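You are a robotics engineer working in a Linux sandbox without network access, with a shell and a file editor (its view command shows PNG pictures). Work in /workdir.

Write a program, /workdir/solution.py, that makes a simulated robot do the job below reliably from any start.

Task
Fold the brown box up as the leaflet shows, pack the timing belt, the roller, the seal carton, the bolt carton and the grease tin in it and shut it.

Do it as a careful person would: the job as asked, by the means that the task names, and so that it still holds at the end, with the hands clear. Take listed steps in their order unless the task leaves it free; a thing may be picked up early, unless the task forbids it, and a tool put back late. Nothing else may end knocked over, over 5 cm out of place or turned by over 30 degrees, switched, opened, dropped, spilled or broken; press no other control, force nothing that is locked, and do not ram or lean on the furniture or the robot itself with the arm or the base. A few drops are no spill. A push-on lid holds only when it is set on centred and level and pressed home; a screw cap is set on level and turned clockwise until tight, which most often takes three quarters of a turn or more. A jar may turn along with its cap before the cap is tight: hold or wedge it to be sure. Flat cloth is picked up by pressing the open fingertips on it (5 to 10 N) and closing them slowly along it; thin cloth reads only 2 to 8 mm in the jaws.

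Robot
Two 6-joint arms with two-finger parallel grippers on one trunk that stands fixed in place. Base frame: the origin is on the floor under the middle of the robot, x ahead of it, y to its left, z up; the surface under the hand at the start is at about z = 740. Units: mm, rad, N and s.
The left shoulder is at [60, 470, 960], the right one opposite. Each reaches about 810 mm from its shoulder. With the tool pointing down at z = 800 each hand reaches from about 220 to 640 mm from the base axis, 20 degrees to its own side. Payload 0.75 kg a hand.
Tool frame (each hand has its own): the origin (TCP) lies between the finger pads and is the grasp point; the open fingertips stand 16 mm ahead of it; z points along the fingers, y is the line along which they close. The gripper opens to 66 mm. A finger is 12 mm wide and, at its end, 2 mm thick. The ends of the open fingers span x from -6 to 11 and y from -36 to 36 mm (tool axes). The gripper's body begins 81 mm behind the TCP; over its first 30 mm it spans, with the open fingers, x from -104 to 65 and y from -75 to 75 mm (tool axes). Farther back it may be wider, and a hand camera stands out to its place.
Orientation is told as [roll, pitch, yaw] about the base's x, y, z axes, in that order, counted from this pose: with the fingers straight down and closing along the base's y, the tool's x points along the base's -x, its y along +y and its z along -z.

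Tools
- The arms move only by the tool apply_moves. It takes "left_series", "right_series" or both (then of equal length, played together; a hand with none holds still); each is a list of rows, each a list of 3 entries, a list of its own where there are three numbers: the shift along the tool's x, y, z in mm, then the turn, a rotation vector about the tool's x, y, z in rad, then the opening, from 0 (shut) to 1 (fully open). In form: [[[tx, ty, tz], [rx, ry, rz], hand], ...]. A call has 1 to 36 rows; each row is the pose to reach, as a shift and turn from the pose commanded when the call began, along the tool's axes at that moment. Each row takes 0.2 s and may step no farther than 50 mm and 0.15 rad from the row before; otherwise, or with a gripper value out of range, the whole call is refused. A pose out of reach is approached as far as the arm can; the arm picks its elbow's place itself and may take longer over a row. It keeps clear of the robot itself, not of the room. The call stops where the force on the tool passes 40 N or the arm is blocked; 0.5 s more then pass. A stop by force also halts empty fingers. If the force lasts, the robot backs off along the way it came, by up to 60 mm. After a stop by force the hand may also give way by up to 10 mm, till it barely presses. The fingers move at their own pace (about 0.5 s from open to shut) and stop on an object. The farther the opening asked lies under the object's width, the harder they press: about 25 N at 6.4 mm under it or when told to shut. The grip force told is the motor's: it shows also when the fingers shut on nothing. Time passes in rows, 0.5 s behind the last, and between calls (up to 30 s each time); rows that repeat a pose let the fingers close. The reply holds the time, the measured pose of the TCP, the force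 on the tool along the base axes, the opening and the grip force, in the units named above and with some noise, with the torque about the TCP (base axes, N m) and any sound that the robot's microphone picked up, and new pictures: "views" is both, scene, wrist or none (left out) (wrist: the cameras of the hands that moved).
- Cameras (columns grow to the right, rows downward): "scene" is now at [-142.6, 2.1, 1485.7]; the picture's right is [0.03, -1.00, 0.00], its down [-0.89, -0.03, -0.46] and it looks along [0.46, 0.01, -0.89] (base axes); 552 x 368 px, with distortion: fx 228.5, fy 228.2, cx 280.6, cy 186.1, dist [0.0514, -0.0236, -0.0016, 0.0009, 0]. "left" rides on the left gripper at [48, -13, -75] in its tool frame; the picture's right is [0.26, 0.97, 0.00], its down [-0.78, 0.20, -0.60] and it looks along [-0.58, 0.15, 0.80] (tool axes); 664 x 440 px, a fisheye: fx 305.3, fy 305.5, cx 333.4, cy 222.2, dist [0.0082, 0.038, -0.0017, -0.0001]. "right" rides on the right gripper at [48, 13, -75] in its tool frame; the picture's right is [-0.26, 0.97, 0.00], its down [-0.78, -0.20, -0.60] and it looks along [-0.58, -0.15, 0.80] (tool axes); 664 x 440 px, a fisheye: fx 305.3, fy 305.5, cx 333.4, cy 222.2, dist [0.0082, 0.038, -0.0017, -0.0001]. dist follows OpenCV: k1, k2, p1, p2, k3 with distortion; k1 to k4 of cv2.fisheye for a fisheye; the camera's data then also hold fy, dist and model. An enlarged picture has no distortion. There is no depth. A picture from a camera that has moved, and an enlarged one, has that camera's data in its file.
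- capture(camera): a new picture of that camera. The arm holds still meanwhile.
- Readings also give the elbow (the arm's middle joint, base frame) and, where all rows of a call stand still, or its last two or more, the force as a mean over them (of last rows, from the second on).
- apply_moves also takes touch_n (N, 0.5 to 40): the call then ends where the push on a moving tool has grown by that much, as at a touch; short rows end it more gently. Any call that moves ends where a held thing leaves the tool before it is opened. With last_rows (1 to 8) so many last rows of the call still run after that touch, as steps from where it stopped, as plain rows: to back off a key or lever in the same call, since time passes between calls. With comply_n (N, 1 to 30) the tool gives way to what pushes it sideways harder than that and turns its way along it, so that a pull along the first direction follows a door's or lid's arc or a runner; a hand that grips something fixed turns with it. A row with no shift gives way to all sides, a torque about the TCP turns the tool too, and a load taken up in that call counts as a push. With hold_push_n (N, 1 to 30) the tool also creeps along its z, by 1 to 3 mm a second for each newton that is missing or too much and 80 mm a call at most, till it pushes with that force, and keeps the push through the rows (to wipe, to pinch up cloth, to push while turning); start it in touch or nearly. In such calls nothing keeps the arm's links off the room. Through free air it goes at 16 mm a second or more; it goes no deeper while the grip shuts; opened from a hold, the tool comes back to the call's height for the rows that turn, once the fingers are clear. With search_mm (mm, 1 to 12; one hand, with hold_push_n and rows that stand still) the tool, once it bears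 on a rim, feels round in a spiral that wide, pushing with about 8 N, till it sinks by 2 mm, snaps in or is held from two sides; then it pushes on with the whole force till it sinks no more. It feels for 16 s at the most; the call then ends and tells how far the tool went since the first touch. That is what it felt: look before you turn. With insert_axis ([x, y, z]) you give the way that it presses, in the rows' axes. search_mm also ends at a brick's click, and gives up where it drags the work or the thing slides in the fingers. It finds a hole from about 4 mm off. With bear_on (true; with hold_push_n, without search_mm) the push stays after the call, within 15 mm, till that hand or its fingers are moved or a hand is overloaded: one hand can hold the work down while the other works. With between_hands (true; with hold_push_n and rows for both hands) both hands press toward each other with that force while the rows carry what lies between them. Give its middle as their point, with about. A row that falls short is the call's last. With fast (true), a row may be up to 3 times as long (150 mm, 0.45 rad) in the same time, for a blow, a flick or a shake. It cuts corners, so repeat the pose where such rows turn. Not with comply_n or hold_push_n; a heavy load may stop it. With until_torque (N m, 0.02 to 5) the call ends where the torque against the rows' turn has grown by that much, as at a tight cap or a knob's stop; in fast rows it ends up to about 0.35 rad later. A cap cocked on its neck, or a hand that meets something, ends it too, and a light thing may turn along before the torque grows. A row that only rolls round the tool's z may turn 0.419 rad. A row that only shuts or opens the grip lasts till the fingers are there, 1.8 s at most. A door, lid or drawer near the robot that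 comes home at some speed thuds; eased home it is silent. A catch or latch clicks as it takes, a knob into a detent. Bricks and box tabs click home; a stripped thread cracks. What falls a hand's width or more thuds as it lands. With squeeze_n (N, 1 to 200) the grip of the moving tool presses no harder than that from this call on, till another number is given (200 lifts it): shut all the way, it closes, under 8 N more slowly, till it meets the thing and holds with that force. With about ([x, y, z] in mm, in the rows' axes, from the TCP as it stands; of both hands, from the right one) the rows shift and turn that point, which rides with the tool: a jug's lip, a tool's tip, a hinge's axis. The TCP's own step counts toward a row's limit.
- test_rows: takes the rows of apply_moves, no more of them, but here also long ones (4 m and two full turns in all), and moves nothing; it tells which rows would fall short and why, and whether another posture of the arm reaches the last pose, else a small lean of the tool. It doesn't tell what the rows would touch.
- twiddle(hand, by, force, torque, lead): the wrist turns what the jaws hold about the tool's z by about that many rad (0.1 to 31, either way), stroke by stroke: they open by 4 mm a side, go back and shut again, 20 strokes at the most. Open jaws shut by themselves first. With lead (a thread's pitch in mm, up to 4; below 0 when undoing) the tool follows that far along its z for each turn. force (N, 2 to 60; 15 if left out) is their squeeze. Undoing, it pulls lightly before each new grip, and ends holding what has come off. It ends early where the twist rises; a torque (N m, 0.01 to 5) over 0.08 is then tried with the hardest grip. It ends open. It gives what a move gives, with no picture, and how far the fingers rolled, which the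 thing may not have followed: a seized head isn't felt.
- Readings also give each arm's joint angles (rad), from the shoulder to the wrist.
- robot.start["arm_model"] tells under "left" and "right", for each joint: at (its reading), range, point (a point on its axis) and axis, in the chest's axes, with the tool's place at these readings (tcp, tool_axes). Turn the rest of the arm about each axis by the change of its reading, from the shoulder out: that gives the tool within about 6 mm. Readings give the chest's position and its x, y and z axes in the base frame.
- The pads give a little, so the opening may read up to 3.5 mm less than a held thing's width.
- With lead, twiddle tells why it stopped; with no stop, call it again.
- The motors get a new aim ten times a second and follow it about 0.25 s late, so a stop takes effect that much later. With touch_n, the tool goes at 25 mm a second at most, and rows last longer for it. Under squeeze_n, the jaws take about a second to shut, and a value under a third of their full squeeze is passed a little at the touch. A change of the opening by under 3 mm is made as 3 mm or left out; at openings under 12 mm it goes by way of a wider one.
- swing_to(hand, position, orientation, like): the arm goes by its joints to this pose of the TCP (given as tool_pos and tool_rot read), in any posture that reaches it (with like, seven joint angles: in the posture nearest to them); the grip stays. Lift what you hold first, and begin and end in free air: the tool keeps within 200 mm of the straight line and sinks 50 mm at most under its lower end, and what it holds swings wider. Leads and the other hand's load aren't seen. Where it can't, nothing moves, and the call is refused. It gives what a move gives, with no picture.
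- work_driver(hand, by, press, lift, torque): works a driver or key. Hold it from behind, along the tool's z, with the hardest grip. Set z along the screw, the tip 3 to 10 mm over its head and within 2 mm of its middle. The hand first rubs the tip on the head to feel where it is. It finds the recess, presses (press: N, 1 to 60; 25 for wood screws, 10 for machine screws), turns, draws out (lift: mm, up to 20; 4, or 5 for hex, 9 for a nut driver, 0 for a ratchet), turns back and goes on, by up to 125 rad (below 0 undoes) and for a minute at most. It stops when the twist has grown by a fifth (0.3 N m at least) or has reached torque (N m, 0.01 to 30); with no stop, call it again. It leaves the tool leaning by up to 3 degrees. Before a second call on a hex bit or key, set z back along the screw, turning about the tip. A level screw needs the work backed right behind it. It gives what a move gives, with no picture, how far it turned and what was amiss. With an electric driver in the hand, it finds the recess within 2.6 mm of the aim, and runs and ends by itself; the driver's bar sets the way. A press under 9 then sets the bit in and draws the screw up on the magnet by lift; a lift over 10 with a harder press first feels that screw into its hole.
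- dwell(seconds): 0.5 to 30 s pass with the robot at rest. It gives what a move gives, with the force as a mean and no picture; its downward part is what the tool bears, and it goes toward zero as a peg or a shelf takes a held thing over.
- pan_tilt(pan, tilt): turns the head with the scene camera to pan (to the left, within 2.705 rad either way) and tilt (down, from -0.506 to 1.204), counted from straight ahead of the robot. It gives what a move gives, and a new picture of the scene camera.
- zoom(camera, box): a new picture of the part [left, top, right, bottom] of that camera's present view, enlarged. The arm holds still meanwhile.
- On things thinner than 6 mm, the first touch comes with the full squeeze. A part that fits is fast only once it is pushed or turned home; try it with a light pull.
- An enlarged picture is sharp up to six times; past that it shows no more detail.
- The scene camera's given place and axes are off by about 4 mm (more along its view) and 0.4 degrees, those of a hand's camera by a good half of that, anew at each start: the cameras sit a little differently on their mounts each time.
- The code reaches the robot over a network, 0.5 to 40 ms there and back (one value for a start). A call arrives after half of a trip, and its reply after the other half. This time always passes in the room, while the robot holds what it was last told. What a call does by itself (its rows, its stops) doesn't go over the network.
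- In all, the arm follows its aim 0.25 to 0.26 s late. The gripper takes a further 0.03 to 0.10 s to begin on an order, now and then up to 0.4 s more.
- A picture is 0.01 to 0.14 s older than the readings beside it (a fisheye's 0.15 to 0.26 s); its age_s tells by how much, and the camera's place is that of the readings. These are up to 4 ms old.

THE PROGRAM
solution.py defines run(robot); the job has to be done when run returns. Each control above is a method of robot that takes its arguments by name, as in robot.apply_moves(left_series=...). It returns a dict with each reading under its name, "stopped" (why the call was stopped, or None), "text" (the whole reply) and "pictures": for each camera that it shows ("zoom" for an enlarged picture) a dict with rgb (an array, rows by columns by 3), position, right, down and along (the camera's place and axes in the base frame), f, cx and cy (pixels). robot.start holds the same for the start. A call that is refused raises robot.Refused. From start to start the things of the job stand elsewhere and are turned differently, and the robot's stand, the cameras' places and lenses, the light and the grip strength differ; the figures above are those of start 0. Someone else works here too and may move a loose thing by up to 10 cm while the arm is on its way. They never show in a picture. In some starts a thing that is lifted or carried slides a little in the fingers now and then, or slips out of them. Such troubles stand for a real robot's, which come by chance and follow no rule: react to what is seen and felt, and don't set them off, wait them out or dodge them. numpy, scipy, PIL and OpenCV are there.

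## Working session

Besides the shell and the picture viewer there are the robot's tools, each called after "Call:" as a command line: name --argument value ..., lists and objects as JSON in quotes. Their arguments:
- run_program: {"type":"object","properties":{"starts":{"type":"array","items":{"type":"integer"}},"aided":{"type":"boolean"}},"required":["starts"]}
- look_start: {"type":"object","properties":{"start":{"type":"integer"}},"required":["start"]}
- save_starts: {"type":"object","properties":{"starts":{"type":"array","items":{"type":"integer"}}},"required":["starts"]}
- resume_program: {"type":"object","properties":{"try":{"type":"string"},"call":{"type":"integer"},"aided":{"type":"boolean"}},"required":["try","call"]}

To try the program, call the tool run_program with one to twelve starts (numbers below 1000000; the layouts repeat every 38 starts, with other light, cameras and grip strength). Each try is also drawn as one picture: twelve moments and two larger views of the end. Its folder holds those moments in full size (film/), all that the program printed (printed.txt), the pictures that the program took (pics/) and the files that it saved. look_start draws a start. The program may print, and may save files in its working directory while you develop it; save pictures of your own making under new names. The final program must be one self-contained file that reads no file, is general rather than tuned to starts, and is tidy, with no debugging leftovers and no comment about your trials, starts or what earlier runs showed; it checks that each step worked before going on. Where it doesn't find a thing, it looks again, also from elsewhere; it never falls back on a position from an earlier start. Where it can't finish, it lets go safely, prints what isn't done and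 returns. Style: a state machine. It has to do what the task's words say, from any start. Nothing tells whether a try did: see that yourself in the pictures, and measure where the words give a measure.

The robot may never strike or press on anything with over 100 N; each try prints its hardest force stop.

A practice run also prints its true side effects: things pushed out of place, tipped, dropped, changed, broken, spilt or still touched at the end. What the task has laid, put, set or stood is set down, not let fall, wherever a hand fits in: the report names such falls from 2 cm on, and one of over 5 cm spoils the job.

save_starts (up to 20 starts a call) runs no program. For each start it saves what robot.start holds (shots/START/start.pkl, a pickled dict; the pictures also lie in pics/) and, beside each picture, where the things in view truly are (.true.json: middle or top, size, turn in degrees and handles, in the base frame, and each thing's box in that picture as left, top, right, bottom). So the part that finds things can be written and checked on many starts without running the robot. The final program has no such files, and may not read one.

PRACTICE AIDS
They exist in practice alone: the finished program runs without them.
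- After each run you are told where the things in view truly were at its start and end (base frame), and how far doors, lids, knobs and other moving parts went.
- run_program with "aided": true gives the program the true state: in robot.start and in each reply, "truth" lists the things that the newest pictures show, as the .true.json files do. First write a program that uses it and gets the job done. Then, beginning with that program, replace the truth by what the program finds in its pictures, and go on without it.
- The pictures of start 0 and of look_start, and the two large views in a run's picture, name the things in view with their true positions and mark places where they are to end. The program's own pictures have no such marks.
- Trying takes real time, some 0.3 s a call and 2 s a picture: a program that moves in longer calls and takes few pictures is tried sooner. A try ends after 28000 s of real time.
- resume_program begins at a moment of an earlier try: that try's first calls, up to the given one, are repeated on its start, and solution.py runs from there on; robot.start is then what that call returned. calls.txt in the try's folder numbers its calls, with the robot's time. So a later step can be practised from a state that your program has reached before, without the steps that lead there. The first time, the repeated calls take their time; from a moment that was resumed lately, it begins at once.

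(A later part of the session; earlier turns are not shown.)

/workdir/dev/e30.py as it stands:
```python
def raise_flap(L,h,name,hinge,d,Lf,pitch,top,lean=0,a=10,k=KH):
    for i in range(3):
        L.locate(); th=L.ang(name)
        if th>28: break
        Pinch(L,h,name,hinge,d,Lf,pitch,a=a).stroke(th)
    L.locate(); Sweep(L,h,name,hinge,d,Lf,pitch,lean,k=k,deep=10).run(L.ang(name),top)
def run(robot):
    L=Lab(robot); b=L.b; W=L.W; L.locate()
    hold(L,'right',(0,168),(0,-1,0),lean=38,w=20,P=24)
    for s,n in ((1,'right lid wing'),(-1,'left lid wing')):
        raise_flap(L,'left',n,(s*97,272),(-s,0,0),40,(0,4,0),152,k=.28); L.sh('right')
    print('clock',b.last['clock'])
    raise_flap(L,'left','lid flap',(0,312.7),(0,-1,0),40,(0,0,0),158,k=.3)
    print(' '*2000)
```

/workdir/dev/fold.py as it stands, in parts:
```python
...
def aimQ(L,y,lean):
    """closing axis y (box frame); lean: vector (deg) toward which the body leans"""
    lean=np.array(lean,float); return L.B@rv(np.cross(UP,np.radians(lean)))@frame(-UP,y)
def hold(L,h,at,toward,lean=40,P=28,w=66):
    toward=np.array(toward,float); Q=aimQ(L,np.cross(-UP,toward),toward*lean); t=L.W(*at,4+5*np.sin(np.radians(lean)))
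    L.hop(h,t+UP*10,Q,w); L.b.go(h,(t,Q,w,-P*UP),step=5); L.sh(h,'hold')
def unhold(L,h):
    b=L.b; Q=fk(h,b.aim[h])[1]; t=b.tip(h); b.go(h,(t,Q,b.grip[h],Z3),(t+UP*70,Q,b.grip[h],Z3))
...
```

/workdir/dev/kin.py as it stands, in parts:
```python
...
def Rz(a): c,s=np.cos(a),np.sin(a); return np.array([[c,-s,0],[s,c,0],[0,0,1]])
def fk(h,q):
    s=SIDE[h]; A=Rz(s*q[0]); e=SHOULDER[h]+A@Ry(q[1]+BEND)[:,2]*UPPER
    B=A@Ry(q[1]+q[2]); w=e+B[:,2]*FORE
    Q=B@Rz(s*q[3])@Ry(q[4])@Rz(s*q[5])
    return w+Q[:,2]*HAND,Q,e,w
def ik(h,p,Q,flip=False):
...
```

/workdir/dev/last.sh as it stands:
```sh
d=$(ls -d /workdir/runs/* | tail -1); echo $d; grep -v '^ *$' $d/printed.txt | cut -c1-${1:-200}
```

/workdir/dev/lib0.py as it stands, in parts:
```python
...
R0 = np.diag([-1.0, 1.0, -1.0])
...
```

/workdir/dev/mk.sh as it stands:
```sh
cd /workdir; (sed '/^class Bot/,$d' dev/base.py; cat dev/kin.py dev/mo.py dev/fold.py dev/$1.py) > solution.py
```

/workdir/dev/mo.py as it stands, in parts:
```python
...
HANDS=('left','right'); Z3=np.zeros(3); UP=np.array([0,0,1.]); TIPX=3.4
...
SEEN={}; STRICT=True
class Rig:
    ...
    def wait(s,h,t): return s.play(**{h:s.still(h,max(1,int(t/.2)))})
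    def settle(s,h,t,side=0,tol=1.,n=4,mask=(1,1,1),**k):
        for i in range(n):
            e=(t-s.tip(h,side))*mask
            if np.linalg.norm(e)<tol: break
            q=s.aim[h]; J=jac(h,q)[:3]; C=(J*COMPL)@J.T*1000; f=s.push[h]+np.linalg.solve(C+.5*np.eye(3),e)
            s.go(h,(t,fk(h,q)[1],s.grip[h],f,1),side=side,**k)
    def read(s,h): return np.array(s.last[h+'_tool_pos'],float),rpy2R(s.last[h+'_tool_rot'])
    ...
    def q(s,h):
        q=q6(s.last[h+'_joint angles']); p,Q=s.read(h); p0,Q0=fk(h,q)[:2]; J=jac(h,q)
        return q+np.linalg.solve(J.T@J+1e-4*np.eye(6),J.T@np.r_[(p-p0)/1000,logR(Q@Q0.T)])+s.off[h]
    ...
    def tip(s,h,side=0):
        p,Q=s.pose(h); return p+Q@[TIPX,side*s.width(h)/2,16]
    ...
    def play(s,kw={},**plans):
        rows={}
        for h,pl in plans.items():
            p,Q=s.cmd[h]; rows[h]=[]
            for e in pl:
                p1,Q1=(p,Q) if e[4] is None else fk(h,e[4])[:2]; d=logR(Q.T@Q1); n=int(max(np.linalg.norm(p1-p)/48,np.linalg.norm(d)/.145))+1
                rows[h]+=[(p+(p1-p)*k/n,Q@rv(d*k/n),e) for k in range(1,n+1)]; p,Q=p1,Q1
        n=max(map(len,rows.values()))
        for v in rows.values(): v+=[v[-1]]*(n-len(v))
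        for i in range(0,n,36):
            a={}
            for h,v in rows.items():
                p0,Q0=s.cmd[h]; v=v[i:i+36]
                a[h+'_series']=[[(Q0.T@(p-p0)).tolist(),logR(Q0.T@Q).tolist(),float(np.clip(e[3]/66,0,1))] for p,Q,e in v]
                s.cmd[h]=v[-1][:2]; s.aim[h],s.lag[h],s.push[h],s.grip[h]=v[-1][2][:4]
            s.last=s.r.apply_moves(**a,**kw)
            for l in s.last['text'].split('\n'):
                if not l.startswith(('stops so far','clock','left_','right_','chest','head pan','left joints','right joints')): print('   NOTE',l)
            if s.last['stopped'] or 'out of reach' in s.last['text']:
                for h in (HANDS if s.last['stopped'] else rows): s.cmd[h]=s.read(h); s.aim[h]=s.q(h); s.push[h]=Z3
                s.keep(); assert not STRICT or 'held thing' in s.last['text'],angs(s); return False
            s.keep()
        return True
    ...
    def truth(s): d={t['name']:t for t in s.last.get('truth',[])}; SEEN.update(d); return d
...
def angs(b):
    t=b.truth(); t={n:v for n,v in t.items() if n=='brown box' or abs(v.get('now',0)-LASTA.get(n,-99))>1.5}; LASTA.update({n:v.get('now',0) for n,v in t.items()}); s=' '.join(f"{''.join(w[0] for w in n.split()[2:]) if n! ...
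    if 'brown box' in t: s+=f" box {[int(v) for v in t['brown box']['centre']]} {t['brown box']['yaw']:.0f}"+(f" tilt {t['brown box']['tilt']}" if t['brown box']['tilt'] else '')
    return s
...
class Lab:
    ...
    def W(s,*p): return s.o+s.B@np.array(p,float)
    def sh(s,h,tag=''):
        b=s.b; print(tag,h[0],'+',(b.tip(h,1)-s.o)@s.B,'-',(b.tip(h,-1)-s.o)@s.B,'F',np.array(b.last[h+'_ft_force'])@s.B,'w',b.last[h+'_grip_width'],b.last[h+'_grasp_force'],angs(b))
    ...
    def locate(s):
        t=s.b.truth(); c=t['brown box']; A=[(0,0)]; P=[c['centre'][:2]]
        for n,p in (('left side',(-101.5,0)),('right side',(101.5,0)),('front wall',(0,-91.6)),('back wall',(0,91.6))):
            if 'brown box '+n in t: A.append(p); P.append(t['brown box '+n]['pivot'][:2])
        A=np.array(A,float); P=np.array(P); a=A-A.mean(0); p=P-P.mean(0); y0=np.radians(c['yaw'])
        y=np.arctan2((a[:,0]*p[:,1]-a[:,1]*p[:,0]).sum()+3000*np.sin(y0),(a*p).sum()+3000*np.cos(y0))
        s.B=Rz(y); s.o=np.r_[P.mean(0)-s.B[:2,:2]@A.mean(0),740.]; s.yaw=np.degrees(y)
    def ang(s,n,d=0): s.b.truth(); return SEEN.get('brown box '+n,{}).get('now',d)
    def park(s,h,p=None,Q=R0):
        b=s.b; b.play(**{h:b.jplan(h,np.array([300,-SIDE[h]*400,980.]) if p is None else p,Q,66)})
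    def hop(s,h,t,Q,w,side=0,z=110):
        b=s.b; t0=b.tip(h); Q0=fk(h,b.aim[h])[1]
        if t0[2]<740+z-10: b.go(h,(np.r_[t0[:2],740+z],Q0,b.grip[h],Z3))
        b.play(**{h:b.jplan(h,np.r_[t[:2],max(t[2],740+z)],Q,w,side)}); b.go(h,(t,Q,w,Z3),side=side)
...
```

Call:
resume_program --try "050_start3" --call 267 --aided true

```text
start 3: the program crashed; ended at 530 s after 35 calls; force stops 0; side effects: kit box lid is still touched; picture: runs/056_start3/film.png
truly, at the start (base frame, mm): brown box middle [471.0, -46.0, 741.0], turned -5.0 degrees; timing belt middle [647.0, -276.0, 753.0], turned -160.0 degrees; brown box inside top [471.0, -44.0, 743.0], turned -5.0 degrees; roller middle [495.0, -353.0, 753.0], turned -121.0 degrees; seal carton middle [696.0, 361.0, 751.0], turned 65.0 degrees; bolt carton middle [570.0, 406.0, 752.0], turned -100.0 degrees; grease tin middle [358.0, 323.0, 752.0], turned 149.0 degrees; brown box left front ear middle [336.0, -152.0, 741.0], turned to -0.0 degrees (shut 90.0, open 0.0); brown box left side middle [346.0, -35.0, 741.0], turned to 0.0 degrees (shut 90.0, open 0.0); brown box left back ear middle [355.0, 80.0, 741.0], turned to 0.0 degrees (shut 90.0, open 0.0); brown box left lid wing middle [375.0, 193.0, 741.0], turned to 0.0 degrees (shut 90.0, open 0.0); brown box front wall middle [461.0, -161.0, 741.0], turned to -0.0 degrees (shut 90.0, open 0.0); brown box wall top middle [459.0, -188.0, 741.0], turned to -0.0 degrees (shut 90.0, open 0.0); brown box inner wall middle [456.0, -215.0, 741.0], turned to 0.0 degrees (shut 90.0, open 0.0); brown box back wall middle [480.0, 70.0, 741.0], turned to -0.0 degrees (shut 90.0, open 0.0); brown box lid middle [490.0, 180.0, 741.0],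 turned to 0.0 degrees (shut 90.0, open 0.0)
truly, at the end (base frame, mm): brown box middle [388.0, -128.0, 742.0], turned 19.0 degrees; timing belt middle [647.0, -276.0, 753.0], turned -160.0 degrees; brown box inside top [387.0, -127.0, 743.0], turned 19.0 degrees; roller middle [495.0, -353.0, 753.0], turned -121.0 degrees; seal carton middle [696.0, 361.0, 751.0], turned 65.0 degrees; bolt carton middle [570.0, 406.0, 752.0], turned -100.0 degrees; grease tin middle [358.0, 323.0, 752.0], turned 149.0 degrees; brown box back wall middle [351.0, -19.0, 742.0], turned to -0.0 degrees (shut 90.0, open 0.0); brown box lid middle [315.0, 86.0, 741.0], turned to 0.0 degrees (shut 90.0, open 0.0); brown box right back ear middle [429.0, -17.0, 766.0], turned to 83.1 degrees (shut 90.0, open 0.0); brown box right lid wing middle [422.0, 126.0, 749.0], turned to 22.8 degrees (shut 90.0, open 0.0); brown box left back ear middle [287.0, -66.0, 766.0], turned to 83.4 degrees (shut 90.0, open 0.0); brown box lid flap middle [281.0, 186.0, 742.0], turned to 0.6 degrees (shut 90.0, open 0.0); brown box left lid wing middle [204.0, 52.0, 742.0], turned to 0.3 degrees (shut 90.0, open 0.0); brown box left side middle [291.0, -161.0, 766.0], turned to 89.1 degrees (shut 90.0, open 0.0); brown box inner wall middle [415.0, -208.0, 766.0], turned to 90.5 degrees (shut 90.0, open 0.0)
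truly, parts that move: brown box left front ear turns from 90 (shut) to 0 (open) degrees: -0 at the start, -0 to -0 on the way, -0 at the end; brown box left side turns from 90 (shut) to 0 (open) degrees: 0 at the start, 0 to 89.1 on the way, 89.1 at the end; brown box left back ear turns from 90 (shut) to 0 (open) degrees: 0 at the start, 0 to 83.6 on the way, 83.4 at the end; brown box left lid wing turns from 90 (shut) to 0 (open) degrees: 0 at the start, 0 to 0.3 on the way, 0.3 at the end; brown box front wall turns from 90 (shut) to 0 (open) degrees: -0 at the start, -0 to 89.4 on the way, 89.4 at the end; brown box wall top turns from 90 (shut) to 0 (open) degrees: -0 at the start, -0 to 88.7 on the way, 88.7 at the end; brown box inner wall turns from 90 (shut) to 0 (open) degrees: 0 at the start, 0 to 90.5 on the way, 90.5 at the end; brown box back wall turns from 90 (shut) to 0 (open) degrees: -0 at the start, -0.2 to -0 on the way, -0 at the end
restored 1.0 /workdir/runs/050_start3/st.pkl
hold r + [ -9.6 166.7   7.1] - [  9.8 166.7   7. ] F [-3.3 -7.5 27.8] w 19.4 0.0 bw=-0 lbe=84 llw=0 ls=89 l=0 flap=0 rbe=83 rlw=0 rs=90 box [399, -134, 741] -1
pinch right lid wing -0.04 -1
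   NOTE stopped in row 11 (left hand): the held thing left the tool; the commanded pose is now the measured one
to 55 phi 43 in [3.4 1.4 0.8] F [0.1 0.  5. ] w 35.5 0.0 rlw=19 box [400, -133, 742] 0
off in [-0.1  2.4 47.1] F [ 0.8 -0.3 -2.5] w 66.0 0.0  box [401, -132, 742] 0
pinch right lid wing -0.03 -1
to 74 phi 43 in [2.3 1.1 0.9] F [ 6.5 -2.2 20.5] w 33.8 10.4 rlw=66 box [401, -131, 742] 2
off in [-0.4  2.2 47.1] F [-0.1 -1.3 -2.8] w 66.0 0.1 rlw=30 box [401, -131, 741] 2
held ang 153 r 29 bias [14.6 -0.   8.2] F [ 1.8 -1.   2.3] rlw=19 box [401, -141, 742] 15
off ang 81 r 79 bias [ 1.3 -0.   0.7] F [ 0.9 -1.4 -2. ] rlw=23 box [402, -142, 742] 16
 r + [ -5.2 165.6   7.9] - [ 14.2 164.9   7.9] F [-0.3  0.4 -0.3] w 19.4 0.1  box [402, -142, 742] 16
pinch left lid wing 0.1 1
GAP -28
   NOTE stopped in row 14 (left hand): the arm was blocked (hand on the other arm); the commanded pose is now the measured one
Traceback (most recent call last):
  File "solution.py", line 319, in run
    raise_flap(L,'left',n,(s*97,272),(-s,0,0),40,(0,4,0),152,k=.28); L.sh('right')
    ~~~~~~~~~~^^^^^^^^^^^^^^^^^^^^^^^^^^^^^^^^^^^^^^^^^^^^^^^^^^^^^
  File "solution.py", line 313, in raise_flap
    Pinch(L,h,name,hinge,d,Lf,pitch,a=a).stroke(th)
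    ~~~~~~~~~~~~~~~~~~~~~~~~~~~~~~~~~~~~~~~~~~~^^^^
  File "solution.py", line 263, in stroke
    s.L.hop(s.h,s.I+UP*9,Q,w0,s.sg,z=60); s.go((s.I,Q,w0,[0,0,-3]),(s.I,Q,w0,s.P),step=5)
    ~~~~~~~^^^^^^^^^^^^^^^^^^^^^^^^^^^^^
  File "solution.py", line 179, in hop
    b.play(**{h:b.jplan(h,np.r_[t[:2],max(t[2],740+z)],Q,w,side)}); b.go(h,(t,Q,w,Z3),side=side)
    ~~~~~~^^^^^^^^^^^^^^^^^^^^^^^^^^^^^^^^^^^^^^^^^^^^^^^^^^^^^^^^
  File "solution.py", line 139, in play
    s.keep(); assert not STRICT or 'held thing' in s.last['text'],angs(s); return False
                     ^^^^^^^^^^^^^^^^^^^^^^^^^^^^^^^^^^^^^^^^^^^^
AssertionError:  box [388, -128, 742] 19
```

```bash
cd /workdir; sh dev/last.sh 200
```

```text
/workdir/runs/056_start3
restored 1.0 /workdir/runs/050_start3/st.pkl
hold r + [ -9.6 166.7   7.1] - [  9.8 166.7   7. ] F [-3.3 -7.5 27.8] w 19.4 0.0 bw=-0 lbe=84 llw=0 ls=89 l=0 flap=0 rbe=83 rlw=0 rs=90 box [399, -134, 741] -1
pinch right lid wing -0.04 -1
   NOTE stopped in row 11 (left hand): the held thing left the tool; the commanded pose is now the measured one
to 55 phi 43 in [3.4 1.4 0.8] F [0.1 0.  5. ] w 35.5 0.0 rlw=19 box [400, -133, 742] 0
off in [-0.1  2.4 47.1] F [ 0.8 -0.3 -2.5] w 66.0 0.0  box [401, -132, 742] 0
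pinch right lid wing -0.03 -1
to 74 phi 43 in [2.3 1.1 0.9] F [ 6.5 -2.2 20.5] w 33.8 10.4 rlw=66 box [401, -131, 742] 2
off in [-0.4  2.2 47.1] F [-0.1 -1.3 -2.8] w 66.0 0.1 rlw=30 box [401, -131, 741] 2
held ang 153 r 29 bias [14.6 -0.   8.2] F [ 1.8 -1.   2.3] rlw=19 box [401, -141, 742] 15
off ang 81 r 79 bias [ 1.3 -0.   0.7] F [ 0.9 -1.4 -2. ] rlw=23 box [402, -142, 742] 16
 r + [ -5.2 165.6   7.9] - [ 14.2 164.9   7.9] F [-0.3  0.4 -0.3] w 19.4 0.1  box [402, -142, 742] 16
pinch left lid wing 0.1 1
GAP -28
   NOTE stopped in row 14 (left hand): the arm was blocked (hand on the other arm); the commanded pose is now the measured one
Traceback (most recent call last):
  File "solution.py", line 319, in run
    raise_flap(L,'left',n,(s*97,272),(-s,0,0),40,(0,4,0),152,k=.28); L.sh('right')
    ~~~~~~~~~~^^^^^^^^^^^^^^^^^^^^^^^^^^^^^^^^^^^^^^^^^^^^^^^^^^^^^
  File "solution.py", line 313, in raise_flap
    Pinch(L,h,name,hinge,d,Lf,pitch,a=a).stroke(th)
    ~~~~~~~~~~~~~~~~~~~~~~~~~~~~~~~~~~~~~~~~~~~^^^^
  File "solution.py", line 263, in stroke
    s.L.hop(s.h,s.I+UP*9,Q,w0,s.sg,z=60); s.go((s.I,Q,w0,[0,0,-3]),(s.I,Q,w0,s.P),step=5)
    ~~~~~~~^^^^^^^^^^^^^^^^^^^^^^^^^^^^^
  File "solution.py", line 179, in hop
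    b.play(**{h:b.jplan(h,np.r_[t[:2],max(t[2],740+z)],Q,w,side)}); b.go(h,(t,Q,w,Z3),side=side)
    ~~~~~~^^^^^^^^^^^^^^^^^^^^^^^^^^^^^^^^^^^^^^^^^^^^^^^^^^^^^^^^
  File "solution.py", line 139, in play
    s.keep(); assert not STRICT or 'held thing' in s.last['text'],angs(s); return False
                     ^^^^^^^^^^^^^^^^^^^^^^^^^^^^^^^^^^^^^^^^^^^^
AssertionError:  box [388, -128, 742] 19
```

```bash
cd /workdir; python - <<'E'
s=open('dev/mo.py').read()
s=s.replace("""                for h in (HANDS if s.last['stopped'] else rows): s.cmd[h]=s.read(h); s.aim[h]=s.q(h); s.push[h]=Z3
""","""                old=dict(s.cmd); other=[h for h in HANDS if h not in rows]
                for h in (HANDS if s.last['stopped'] else rows):
                    s.cmd[h]=s.read(h)
                    if h in rows: s.aim[h]=s.q(h); s.push[h]=Z3
                if 'held thing' in s.last['text']:
                    for h in other: e=(s.aim[h],s.lag[h],s.push[h],s.grip[h],ik(h,*old[h])); s.play(**{h:[e,e]})
""")
open('dev/mo.py','w').write(s)
s=open('dev/fold.py').read()
s=s.replace("def hold(L,h,at,toward,lean=40,P=28,w=66):","def hold(L,h,at,toward,lean=40,P=28,w=66,sg=1):").replace("Q=aimQ(L,np.cross(-UP,toward),toward*lean)","Q=aimQ(L,sg*np.cross(-UP,toward),toward*lean)")
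open('dev/fold.py','w').write(s)
s=open('dev/e30.py').read()
s=s.replace("lean=38,w=20","lean=36,w=20,sg=-1").replace("L.sh('right')","L.sh('right'); L.park('left',W(0,400,130),fk('left',b.aim['left'])[1]); L.park('left',W(0,400,130),aimQ(L,(1,0,0),(0,0,0)))")
open('dev/e30.py','w').write(s)
E
sh dev/mk.sh e30
```

```text
(no output)
```

Call:
resume_program --try "050_start3" --call 267 --aided true

```text
start 3: the program ran to its end; ended at 673 s after 106 calls; force stops 0; side effects: kit box lid is still touched; picture: runs/057_start3/film.png
truly, at the start (base frame, mm): brown box middle [471.0, -46.0, 741.0], turned -5.0 degrees; timing belt middle [647.0, -276.0, 753.0], turned -160.0 degrees; brown box inside top [471.0, -44.0, 743.0], turned -5.0 degrees; roller middle [495.0, -353.0, 753.0], turned -121.0 degrees; seal carton middle [696.0, 361.0, 751.0], turned 65.0 degrees; bolt carton middle [570.0, 406.0, 752.0], turned -100.0 degrees; grease tin middle [358.0, 323.0, 752.0], turned 149.0 degrees; brown box left front ear middle [336.0, -152.0, 741.0], turned to -0.0 degrees (shut 90.0, open 0.0); brown box left side middle [346.0, -35.0, 741.0], turned to 0.0 degrees (shut 90.0, open 0.0); brown box left back ear middle [355.0, 80.0, 741.0], turned to 0.0 degrees (shut 90.0, open 0.0); brown box left lid wing middle [375.0, 193.0, 741.0], turned to 0.0 degrees (shut 90.0, open 0.0); brown box front wall middle [461.0, -161.0, 741.0], turned to -0.0 degrees (shut 90.0, open 0.0); brown box wall top middle [459.0, -188.0, 741.0], turned to -0.0 degrees (shut 90.0, open 0.0); brown box inner wall middle [456.0, -215.0, 741.0], turned to 0.0 degrees (shut 90.0, open 0.0); brown box back wall middle [480.0, 70.0, 741.0], turned to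 -0.0 degrees (shut 90.0, open 0.0); brown box lid middle [490.0, 180.0, 741.0], turned to 0.0 degrees (shut 90.0, open 0.0)
truly, at the end (base frame, mm): brown box middle [405.0, -129.0, 742.0], turned 1.0 degrees; timing belt middle [647.0, -276.0, 753.0], turned -160.0 degrees; brown box inside top [405.0, -128.0, 743.0], turned 1.0 degrees; roller middle [495.0, -353.0, 753.0], turned -121.0 degrees; seal carton middle [696.0, 361.0, 751.0], turned 65.0 degrees; bolt carton middle [570.0, 406.0, 752.0], turned -100.0 degrees; grease tin middle [358.0, 323.0, 752.0], turned 149.0 degrees; brown box back wall middle [403.0, -14.0, 741.0], turned to -0.1 degrees (shut 90.0, open 0.0); brown box lid middle [400.0, 97.0, 741.0], turned to 0.2 degrees (shut 90.0, open 0.0); brown box lid flap middle [399.0, 183.0, 761.0], turned to 91.7 degrees (shut 90.0, open 0.0); brown box left back ear middle [328.0, -40.0, 766.0], turned to 83.4 degrees (shut 90.0, open 0.0); brown box right back ear middle [478.0, -36.0, 766.0], turned to 83.0 degrees (shut 90.0, open 0.0); brown box left lid wing middle [303.0, 98.0, 760.0], turned to 89.3 degrees (shut 90.0, open 0.0); brown box right lid wing middle [498.0, 102.0, 760.0], turned to 88.3 degrees (shut 90.0, open 0.0); brown box left side middle [303.0, -131.0, 766.0], turned to 89.1 degrees (shut 90.0, open 0.0); brown box inner wall middle [407.0, -214.0, 766.0], turned to 90.9 degrees (shut 90.0, open 0.0)
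truly, parts that move: brown box left front ear turns from 90 (shut) to 0 (open) degrees: -0 at the start, -0 to -0 on the way, -0 at the end; brown box left side turns from 90 (shut) to 0 (open) degrees: 0 at the start, 0 to 89.1 on the way, 89.1 at the end; brown box left back ear turns from 90 (shut) to 0 (open) degrees: 0 at the start, 0 to 83.6 on the way, 83.4 at the end; brown box left lid wing turns from 90 (shut) to 0 (open) degrees: 0 at the start, 0 to 154.9 on the way, 89.3 at the end; brown box front wall turns from 90 (shut) to 0 (open) degrees: -0 at the start, -0 to 89.4 on the way, 89.4 at the end; brown box wall top turns from 90 (shut) to 0 (open) degrees: -0 at the start, -0 to 88.7 on the way, 88.7 at the end; brown box inner wall turns from 90 (shut) to 0 (open) degrees: 0 at the start, 0 to 90.9 on the way, 90.9 at the end; brown box back wall turns from 90 (shut) to 0 (open) degrees: -0 at the start, -0.2 to -0 on the way, -0.1 at the end
 w 38.5 7.0 flap=54 box [405, -129, 741] 1
off in [ 1.9 -0.7 48.8] F [ 0.8  0.4 -1.7] w 66.0 0.0 flap=25 box [405, -129, 742] 1
pinch lid flap 0.09 1
to 80 phi 42 in [-1.3  4.   0.2] F [-7.1  6.5 26.2] w 33.5 9.7 flap=78 box [405, -129, 742] 1
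off in [ 1.9  0.4 50.1] F [ 1.   0.2 -3. ] w 66.0 0.1 flap=37 box [405, -129, 742] 1
held ang 159 r 30 bias [0.  7.  1.9] F [0.4 0.6 3.7] flap=158 box [405, -129, 742] 1
off ang 83 r 80 bias [0.  0.6 0.2] F [-0.  -0.6 -1.8] flap=92 box [405, -129, 742] 1
```

```bash
cd /workdir; sh dev/last.sh 200
```

```text
/workdir/runs/057_start3
restored 1.0 /workdir/runs/050_start3/st.pkl
hold r + [  7.5 167.8   7. ] - [-11.9 167.7   7. ] F [-5.2 -8.5 27.2] w 19.4 0.0 bw=-0 lbe=84 llw=0 ls=89 l=0 flap=0 rbe=83 rlw=0 rs=90 box [399, -133, 742] -1
pinch right lid wing -0.1 -1
to 55 phi 43 in [4.6 2.8 1. ] F [11.2 -4.9 11.9] w 38.6 7.5 rlw=51 box [402, -131, 742] 0
off in [ 0.7  1.  47.3] F [ 0.8 -0.7 -1.9] w 65.8 0.0 rlw=22 box [402, -131, 742] 0
pinch right lid wing -0.08 -1
to 77 phi 42 in [4.1 0.6 1.7] F [10.6 -7.  14. ] w 32.9 8.4 rlw=73 box [404, -130, 742] 1
off in [ 1.9  0.9 47.8] F [ 0.1 -0.8 -2.2] w 65.9 0.0 rlw=34 box [404, -130, 742] 1
held ang 152 r 30 bias [5.3 0.  3.1] F [1.8 0.7 3.3] rlw=152 box [404, -130, 742] 1
off ang 81 r 78 bias [0.5 0.  0.3] F [ 1.2 -0.7 -2. ] rlw=88 box [404, -130, 742] 1
 r + [  6.6 166.7   7. ] - [-13.  167.3   7. ] F [-3.  -4.8 25.5] w 19.6 0.2  box [404, -130, 742] 1
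pinch left lid wing 0.3 -1
to 55 phi 43 in [-1.4  0.7 -0.2] F [ 0.4  0.7 19.4] w 36.2 0.0 llw=17 box [404, -129, 742] 1
off in [-0.  -0.9 51.4] F [-0.7  0.4 -2.2] w 65.5 0.0  box [404, -129, 742] 1
pinch left lid wing 0.3 -1
to 72 phi 43 in [-8.8  1.   0.2] F [-7.   5.6 26.2] w 34.4 8.8 llw=66 box [404, -129, 742] 1
off in [ 0.5 -1.5 50.9] F [ 0.   0.2 -2.3] w 66.0 0.0 llw=31 box [404, -129, 742] 1
held ang 155 r 29 bias [-7.6 -0.   0.9] F [ 1.2 -3.3  3.3] llw=155 box [405, -129, 742] 1
off ang 82 r 82 bias [-0.7 -0.   0.1] F [ 0.4 -0.1 -2.7] llw=89 box [405, -129, 742] 1
 r + [  6.4 166.4   7.1] - [-13.1 167.1   7.1] F [-1.7 -1.6 24.6] w 19.6 0.0  box [405, -129, 742] 1
clock 594.4
pinch lid flap 0.09 1
to 55 phi 43 in [-1.6  0.4 -0.6] F [-1.1  0.5 21.8] w 36.2 0.2 flap=5 box [405, -129, 742] 1
off in [ 1.3 -0.8 49.4] F [-0.2  0.  -2.3] w 65.8 0.1  box [405, -129, 742] 1
pinch lid flap 0.09 1
to 55 phi 43 in [-0.9  7.5 -0.5] F [-5.1  7.5 24.4] w 38.5 7.0 flap=54 box [405, -129, 741] 1
off in [ 1.9 -0.7 48.8] F [ 0.8  0.4 -1.7] w 66.0 0.0 flap=25 box [405, -129, 742] 1
pinch lid flap 0.09 1
to 80 phi 42 in [-1.3  4.   0.2] F [-7.1  6.5 26.2] w 33.5 9.7 flap=78 box [405, -129, 742] 1
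off in [ 1.9  0.4 50.1] F [ 1.   0.2 -3. ] w 66.0 0.1 flap=37 box [405, -129, 742] 1
held ang 159 r 30 bias [0.  7.  1.9] F [0.4 0.6 3.7] flap=158 box [405, -129, 742] 1
off ang 83 r 80 bias [0.  0.6 0.2] F [-0.  -0.6 -1.8] flap=92 box [405, -129, 742] 1
```

```bash
cd /workdir; tail -n 1 runs/057_start3/calls.txt; cat > dev/lid.py <<'E'
def lidpt(tb,tl,s,h=0):
    a=np.radians(tb); c=np.radians(tb+tl); u=np.array([np.cos(c),np.sin(c)])
    return np.array([91.6,1.5])+48.1*np.array([np.cos(a),np.sin(a)])+s*u+h*np.array([-u[1],u[0]])
def pegQ(L,lean):
    Q=aimQ(L,(1,0,0),(0,lean,0)); return Q if (Q[:,0]@L.B[:,1])<0 else Q@Rz(np.pi)
def peg(L,tb,tl,s,lean,F=0,extra=0):
    c=np.radians(tb+tl); p=lidpt(tb,tl,s,-6); n=np.array([-np.sin(c),np.cos(c)]); f=np.radians(90+12-lean)
    if f>c: p=lidpt(tb,tl,173,-6)-(173-s)*np.array([np.cos(f),np.sin(f)])
    return L.W(0,*p),pegQ(L,lean),0,L.B@np.r_[0,F*n+[extra,0]]
E
cat dev/lid.py > dev/e32.py; cat >> dev/e32.py <<'E'
def run(robot):
    L=Lab(robot); b=L.b; W=L.W; L.locate(); h='left'
    unhold(L,'right'); Q=aimQ(L,(0,1,0),(0,0,0))
    b.go('right',(W(0,100,130),fk('right',b.aim['right'])[1],20,Z3))
    L.hop('right',W(0,-88,22),Q,30); b.settle('right',W(0,-88,22)); b.go('right',(W(0,-88,22),Q,0,-10*UP,4)); L.locate(); L.sh('right')
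    Q=pegQ(L,0); L.hop(h,W(-97,265,22),Q,24); b.settle(h,W(-97,265,22)); b.go(h,(W(-97,265,22),Q,0,Z3,2),kw=dict(squeeze_n=12)); b.wait(h,1); L.sh(h)
    for t in (30,60):
        b.go(h,*[(W(-97,*lidpt(u*.56,u*.44,125.3,20.5)),pegQ(L,-u*.3),0,UP*1) for u in np.linspace(t-30,t,5)[1:]]); L.sh(h,t)
    b.wait(h,1); u=24; b.go(h,*[(W(-97,*lidpt(u*.56,u*.44,125.3,20.5)),pegQ(L,-u*.3),0,Z3) for u in (50,40,30,24)]); t=b.tip(h); Q=pegQ(L,-7)
    b.go(h,(t,Q,24,Z3,2),(t+UP*60,Q,24,Z3),kw=dict(squeeze_n=200)); L.sh(h,'off'); print('clock',b.last['clock'])
    tb,tl=L.ang('back wall'),L.ang('lid'); t,Q,w,F=peg(L,tb,tl,150,50)
    L.hop(h,t+L.B@[0,35,-5],Q,0,z=150)
    def go(*S): b.go(h,*[peg(L,*e) for e in S],step=15); L.sh(h,S[-1])
    go((tb,tl,150,50),(22,16,150,50,1),(34,26,150,50,1)); go((44,32,150,50,1),(56,40,140,50,1)); go((62,34,100,50,2),(70,28,70,50,2),(76,24,50,50,3)); go((90,32,50,45,4))
    print('clock',b.last['clock'])
    print(' '*2000)
E
sh dev/mk.sh e32
```

```text
373 672.9 s apply_moves
```

Call:
resume_program --try "057_start3" --call 373 --aided true

```text
start 3: the program crashed; ended at 716 s after 20 calls; force stops 1, the hardest at 40 N; side effects: kit box front is still touched; kit box inner is still touched; picture: runs/058_start3/film.png
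truly, at the start (base frame, mm): brown box middle [471.0, -46.0, 741.0], turned -5.0 degrees; timing belt middle [647.0, -276.0, 753.0], turned -160.0 degrees; brown box inside top [471.0, -44.0, 743.0], turned -5.0 degrees; roller middle [495.0, -353.0, 753.0], turned -121.0 degrees; seal carton middle [696.0, 361.0, 751.0], turned 65.0 degrees; bolt carton middle [570.0, 406.0, 752.0], turned -100.0 degrees; grease tin middle [358.0, 323.0, 752.0], turned 149.0 degrees; brown box left front ear middle [336.0, -152.0, 741.0], turned to -0.0 degrees (shut 90.0, open 0.0); brown box left side middle [346.0, -35.0, 741.0], turned to 0.0 degrees (shut 90.0, open 0.0); brown box left back ear middle [355.0, 80.0, 741.0], turned to 0.0 degrees (shut 90.0, open 0.0); brown box left lid wing middle [375.0, 193.0, 741.0], turned to 0.0 degrees (shut 90.0, open 0.0); brown box front wall middle [461.0, -161.0, 741.0], turned to -0.0 degrees (shut 90.0, open 0.0); brown box wall top middle [459.0, -188.0, 741.0], turned to -0.0 degrees (shut 90.0, open 0.0); brown box inner wall middle [456.0, -215.0, 741.0], turned to 0.0 degrees (shut 90.0, open 0.0); brown box back wall middle [480.0, 70.0, 741.0], turned to -0.0 degrees (shut 90.0, open 0.0); brown box lid middle [490.0, 180.0, 741.0], turned to 0.0 degrees (shut 90.0, open 0.0)
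truly, at the end (base frame, mm): brown box middle [406.0, -130.0, 741.0], turned 1.0 degrees; timing belt middle [647.0, -276.0, 753.0], turned -160.0 degrees; brown box inside top [406.0, -128.0, 743.0], turned 1.0 degrees; roller middle [495.0, -353.0, 753.0], turned -121.0 degrees; seal carton middle [696.0, 361.0, 751.0], turned 65.0 degrees; bolt carton middle [570.0, 406.0, 752.0], turned -100.0 degrees; grease tin middle [358.0, 323.0, 752.0], turned 149.0 degrees; brown box inner wall middle [407.0, -215.0, 766.0], turned to 92.3 degrees (shut 90.0, open 0.0); brown box front wall middle [407.0, -222.0, 766.0], turned to 89.5 degrees (shut 90.0, open 0.0); brown box wall top middle [407.0, -218.0, 790.0], turned to 88.3 degrees (shut 90.0, open 0.0); brown box lid flap middle [403.0, 170.0, 815.0], turned to 91.6 degrees (shut 90.0, open 0.0); brown box lid middle [404.0, 93.0, 774.0], turned to 2.5 degrees (shut 90.0, open 0.0); brown box right side middle [508.0, -128.0, 766.0], turned to 89.1 degrees (shut 90.0, open 0.0); brown box left side middle [305.0, -131.0, 766.0], turned to 89.1 degrees (shut 90.0, open 0.0); brown box right lid wing middle [501.0, 92.0, 793.0], turned to 88.3 degrees (shut 90.0, open 0.0); brown box left lid wing middle [306.0, 90.0, 793.0], turned to 88.9 degrees (shut 90.0, open 0.0)
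truly, parts that move: brown box left front ear turns from 90 (shut) to 0 (open) degrees: -0 at the start, -0 to -0 on the way, -0 at the end; brown box left side turns from 90 (shut) to 0 (open) degrees: 0 at the start, 0 to 89.1 on the way, 89.1 at the end; brown box left back ear turns from 90 (shut) to 0 (open) degrees: 0 at the start, 0 to 85.4 on the way, 83.9 at the end; brown box left lid wing turns from 90 (shut) to 0 (open) degrees: 0 at the start, 0 to 154.9 on the way, 88.9 at the end; brown box front wall turns from 90 (shut) to 0 (open) degrees: -0 at the start, -0 to 90.5 on the way, 89.5 at the end; brown box wall top turns from 90 (shut) to 0 (open) degrees: -0 at the start, -0 to 88.7 on the way, 88.3 at the end; brown box inner wall turns from 90 (shut) to 0 (open) degrees: 0 at the start, 0 to 92.3 on the way, 92.3 at the end; brown box back wall turns from 90 (shut) to 0 (open) degrees: -0 at the start, -0.2 to -0 on the way, -0 at the end
restored 1.0 /workdir/runs/057_start3/st.pkl
 r + [ -1.6 -85.1  20.1] - [ -1.6 -93.6  20.1] F [ 1.1  0.7 10.5] w 8.5 21.7 fw=90 iw=92 llw=89 ls=89 l=0 flap=92 rlw=88 rs=89 wt=88 box [405, -128, 741] 1
 l + [-99.2 265.2  20.6] - [-96.9 265.2  20.6] F [-1.3  1.5  1.1] w 2.3 12.6 lbe=83 box [405, -128, 742] 1
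30 l + [-96.8 240.5  95.3] - [-94.4 240.5  95.3] F [-3.4  6.1 -0.3] w 2.4 12.4 l=10 box [406, -129, 745] 1 tilt 2
60 l + [-94.9 179.1 147.8] - [-92.6 179.1 147.8] F [-3.7  9.   0.8] w 2.3 12.1 lbe=85 llw=91 l=13 box [407, -130, 742] 0
off l + [-106.4  242.6  142.6] - [-82.  242.7 142.7] F [ 0.6 -0.2 -2.1] w 24.4 0.1 llw=89 l=2 rbe=84 box [407, -130, 741] 1
clock 708.5
   NOTE stopped in row 7 (left hand): the force on the tool passed its limit at 40 N (the readings are from after the stop); the commanded pose is now the measured one
Traceback (most recent call last):
  File "solution.py", line 334, in run
    L.hop(h,t+L.B@[0,35,-5],Q,0,z=150)
    ~~~~~^^^^^^^^^^^^^^^^^^^^^^^^^^^^^
  File "solution.py", line 184, in hop
    b.play(**{h:b.jplan(h,np.r_[t[:2],max(t[2],740+z)],Q,w,side)}); b.go(h,(t,Q,w,Z3),side=side)
                                                                    ~~~~^^^^^^^^^^^^^^^^^^^^^^^^
  File "solution.py", line 147, in go
    def go(s,h,*way,kw={},**k): return s.play(kw,**{h:s.plan(h,way,**k)})
                                       ~~~~~~^^^^^^^^^^^^^^^^^^^^^^^^^^^^
  File "solution.py", line 144, in play
    s.keep(); assert not STRICT or 'held thing' in s.last['text'],angs(s); return False
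                     ^^^^^^^^^^^^^^^^^^^^^^^^^^^^^^^^^^^^^^^^^^^^
AssertionError:  box [406, -130, 741] 1
```

```bash
cd /workdir; sh dev/last.sh 200
```

```text
/workdir/runs/058_start3
restored 1.0 /workdir/runs/057_start3/st.pkl
 r + [ -1.6 -85.1  20.1] - [ -1.6 -93.6  20.1] F [ 1.1  0.7 10.5] w 8.5 21.7 fw=90 iw=92 llw=89 ls=89 l=0 flap=92 rlw=88 rs=89 wt=88 box [405, -128, 741] 1
 l + [-99.2 265.2  20.6] - [-96.9 265.2  20.6] F [-1.3  1.5  1.1] w 2.3 12.6 lbe=83 box [405, -128, 742] 1
30 l + [-96.8 240.5  95.3] - [-94.4 240.5  95.3] F [-3.4  6.1 -0.3] w 2.4 12.4 l=10 box [406, -129, 745] 1 tilt 2
60 l + [-94.9 179.1 147.8] - [-92.6 179.1 147.8] F [-3.7  9.   0.8] w 2.3 12.1 lbe=85 llw=91 l=13 box [407, -130, 742] 0
off l + [-106.4  242.6  142.6] - [-82.  242.7 142.7] F [ 0.6 -0.2 -2.1] w 24.4 0.1 llw=89 l=2 rbe=84 box [407, -130, 741] 1
clock 708.5
   NOTE stopped in row 7 (left hand): the force on the tool passed its limit at 40 N (the readings are from after the stop); the commanded pose is now the measured one
Traceback (most recent call last):
  File "solution.py", line 334, in run
    L.hop(h,t+L.B@[0,35,-5],Q,0,z=150)
    ~~~~~^^^^^^^^^^^^^^^^^^^^^^^^^^^^^
  File "solution.py", line 184, in hop
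    b.play(**{h:b.jplan(h,np.r_[t[:2],max(t[2],740+z)],Q,w,side)}); b.go(h,(t,Q,w,Z3),side=side)
                                                                    ~~~~^^^^^^^^^^^^^^^^^^^^^^^^
  File "solution.py", line 147, in go
    def go(s,h,*way,kw={},**k): return s.play(kw,**{h:s.plan(h,way,**k)})
                                       ~~~~~~^^^^^^^^^^^^^^^^^^^^^^^^^^^^
  File "solution.py", line 144, in play
    s.keep(); assert not STRICT or 'held thing' in s.last['text'],angs(s); return False
                     ^^^^^^^^^^^^^^^^^^^^^^^^^^^^^^^^^^^^^^^^^^^^
AssertionError:  box [406, -130, 741] 1
```

```bash
cd /workdir; grep -n "708.5" runs/058_start3/calls.txt; cat >> dev/lid.py <<'E'
def lidang(L):
    t=L.b.truth(); v=(np.array(SEEN['brown box lid']['pivot'])-L.W(0,91.6,1.5))@L.B; return np.degrees(np.arctan2(v[2],v[1])),L.ang('lid')
E
cat dev/lid.py > dev/e32.py; cat >> dev/e32.py <<'E'
def run(robot):
    L=Lab(robot); b=L.b; W=L.W; L.locate(); h='left'
    tb,tl=lidang(L); print(tb,tl); t,Q,w,F=peg(L,tb,tl,152,50)
    L.hop(h,t+L.B@[0,40,0],Q,0,z=150)
    def go(*S): b.go(h,*[peg(L,*e) for e in S],step=15); print(S[-1],np.round(lidang(L)),np.array(b.last[h+'_ft_force']),angs(b))
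    go((tb,tl,152,50),(22,16,150,50,1),(34,26,150,50,1)); go((44,32,150,50,1),(56,40,140,50,1)); go((62,34,100,50,2),(70,28,70,50,2),(76,24,50,50,3)); go((90,32,50,45,4))
    print('clock',b.last['clock'])
    print(' '*2000)
E
sh dev/mk.sh e32
```

```text
391:391 708.5 s apply_moves
```

Call:
resume_program --try "058_start3" --call 391 --aided true

```text
start 3: the program ran to its end; ended at 724 s after 6 calls; force stops 0; side effects: kit box front is still touched; kit box inner is still touched; kit box lid is still touched; picture: runs/059_start3/film.png
truly, at the start (base frame, mm): brown box middle [471.0, -46.0, 741.0], turned -5.0 degrees; timing belt middle [647.0, -276.0, 753.0], turned -160.0 degrees; brown box inside top [471.0, -44.0, 743.0], turned -5.0 degrees; roller middle [495.0, -353.0, 753.0], turned -121.0 degrees; seal carton middle [696.0, 361.0, 751.0], turned 65.0 degrees; bolt carton middle [570.0, 406.0, 752.0], turned -100.0 degrees; grease tin middle [358.0, 323.0, 752.0], turned 149.0 degrees; brown box left front ear middle [336.0, -152.0, 741.0], turned to -0.0 degrees (shut 90.0, open 0.0); brown box left side middle [346.0, -35.0, 741.0], turned to 0.0 degrees (shut 90.0, open 0.0); brown box left back ear middle [355.0, 80.0, 741.0], turned to 0.0 degrees (shut 90.0, open 0.0); brown box left lid wing middle [375.0, 193.0, 741.0], turned to 0.0 degrees (shut 90.0, open 0.0); brown box front wall middle [461.0, -161.0, 741.0], turned to -0.0 degrees (shut 90.0, open 0.0); brown box wall top middle [459.0, -188.0, 741.0], turned to -0.0 degrees (shut 90.0, open 0.0); brown box inner wall middle [456.0, -215.0, 741.0], turned to 0.0 degrees (shut 90.0, open 0.0); brown box back wall middle [480.0, 70.0, 741.0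], turned to -0.0 degrees (shut 90.0, open 0.0); brown box lid middle [490.0, 180.0, 741.0], turned to 0.0 degrees (shut 90.0, open 0.0)
truly, at the end (base frame, mm): brown box middle [407.0, -130.0, 743.0], turned 1.0 degrees; timing belt middle [647.0, -276.0, 753.0], turned -160.0 degrees; brown box inside top [407.0, -128.0, 745.0], turned 1.0 degrees; roller middle [495.0, -353.0, 753.0], turned -121.0 degrees; seal carton middle [696.0, 361.0, 751.0], turned 65.0 degrees; bolt carton middle [570.0, 406.0, 752.0], turned -100.0 degrees; grease tin middle [358.0, 323.0, 752.0], turned 149.0 degrees; brown box inner wall middle [408.0, -215.0, 766.0], turned to 92.3 degrees (shut 90.0, open 0.0); brown box front wall middle [408.0, -222.0, 766.0], turned to 90.0 degrees (shut 90.0, open 0.0); brown box wall top middle [408.0, -219.0, 790.0], turned to 88.3 degrees (shut 90.0, open 0.0); brown box lid middle [406.0, -82.0, 868.0], turned to 28.1 degrees (shut 90.0, open 0.0); brown box back wall middle [405.0, -39.0, 769.0], turned to 90.6 degrees (shut 90.0, open 0.0); brown box right back ear middle [480.0, -41.0, 769.0], turned to 90.1 degrees (shut 90.0, open 0.0); brown box left back ear middle [331.0, -43.0, 769.0], turned to 90.1 degrees (shut 90.0, open 0.0); brown box right lid wing middle [504.0, -99.0, 862.0], turned to 88.3 degrees (shut 90.0, open 0.0); brown box left lid wing middle [309.0, -102.0, 862.0], turned to 88.9 degrees (shut 90.0, open 0.0)
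truly, parts that move: brown box left front ear turns from 90 (shut) to 0 (open) degrees: -0 at the start, -0 to -0 on the way, -0 at the end; brown box left side turns from 90 (shut) to 0 (open) degrees: 0 at the start, 0 to 89.1 on the way, 89.1 at the end; brown box left back ear turns from 90 (shut) to 0 (open) degrees: 0 at the start, 0 to 90.1 on the way, 90.1 at the end; brown box left lid wing turns from 90 (shut) to 0 (open) degrees: 0 at the start, 0 to 91 on the way, 88.9 at the end; brown box front wall turns from 90 (shut) to 0 (open) degrees: -0 at the start, -0 to 90 on the way, 90 at the end; brown box wall top turns from 90 (shut) to 0 (open) degrees: -0 at the start, -0 to 88.4 on the way, 88.3 at the end; brown box inner wall turns from 90 (shut) to 0 (open) degrees: 0 at the start, 0 to 92.3 on the way, 92.3 at the end; brown box back wall turns from 90 (shut) to 0 (open) degrees: -0 at the start, -0.1 to 90.6 on the way, 90.6 at the end
d 1.0 /workdir/runs/058_start3/st.pkl
12.536768540133297 2.5
(34, 26, 150, 50, 1) [47. 13.] [ 0.6 -0.4 -2.4] bw=42 iw=92 lbe=85 llw=89 ls=89 l=13 flap=92 rbe=85 rlw=88 wt=88 box [407, -130, 744] 1 tilt 1
(56, 40, 140, 50, 1) [76. 14.] [-2.7  4.2  1.1] bw=74 lbe=88 rbe=88 box [407, -130, 744] 1 tilt 1
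(76, 24, 50, 50, 3) [83. 12.] [-2.1  4.1  1.4] bw=82 box [407, -130, 743] 1 tilt 1
(90, 32, 50, 45, 4) [92. 28.] [-4.1  6.5  2.1] bw=91 lbe=90 l=28 rbe=90 box [407, -130, 743] 1 tilt 1
clock 723.7
```

```bash
cd /workdir; sh dev/last.sh 200
```

```text
/workdir/runs/059_start3
restored 1.0 /workdir/runs/058_start3/st.pkl
12.536768540133297 2.5
(34, 26, 150, 50, 1) [47. 13.] [ 0.6 -0.4 -2.4] bw=42 iw=92 lbe=85 llw=89 ls=89 l=13 flap=92 rbe=85 rlw=88 wt=88 box [407, -130, 744] 1 tilt 1
(56, 40, 140, 50, 1) [76. 14.] [-2.7  4.2  1.1] bw=74 lbe=88 rbe=88 box [407, -130, 744] 1 tilt 1
(76, 24, 50, 50, 3) [83. 12.] [-2.1  4.1  1.4] bw=82 box [407, -130, 743] 1 tilt 1
(90, 32, 50, 45, 4) [92. 28.] [-4.1  6.5  2.1] bw=91 lbe=90 l=28 rbe=90 box [407, -130, 743] 1 tilt 1
clock 723.7
```

```bash
cd /workdir; cat dev/lid.py > dev/e33.py; cat >> dev/e33.py <<'E'
def run(robot):
    L=Lab(robot); b=L.b; W=L.W; L.locate(); h='left'
    def go(*S): b.go(h,*[peg(L,*e) for e in S],step=15); print(S[-1],np.round(lidang(L)),np.array(b.last[h+'_ft_force']),angs(b))
    go((90,39,50,40,3))
    Q=fk('right',b.aim['right'])[1]; b.go('right',(W(0,-88,22),Q,22,Z3,2),(W(0,-90,65),Q,22,Z3,3),(W(0,-135,70),Q,22,Z3,3)); L.sh('right'); L.locate()
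    Q=aimQ(L,(1,0,0),(0,-40,0)); L.park('right',W(0,-190,80),R0); L.hop('right',W(0,-100,15),Q,66,z=80); L.sh('right'); L.locate()
    go((90,50,55,40,3)); go((90,60,70,40,2)); go((90,70,90,40,2)); go((90,76,100,40,2)); go((90,82,110,40,2)); go((90,90,120,40,3)); go((90,92,120,40,8))
    b.wait(h,2); print('clock',b.last['clock'])
    go((90,80,120,40,0)); go((90,60,120,40,0)); go((90,30,120,40,0))
    print(' '*2000)
E
sh dev/mk.sh e33
```

```text
(no output)
```

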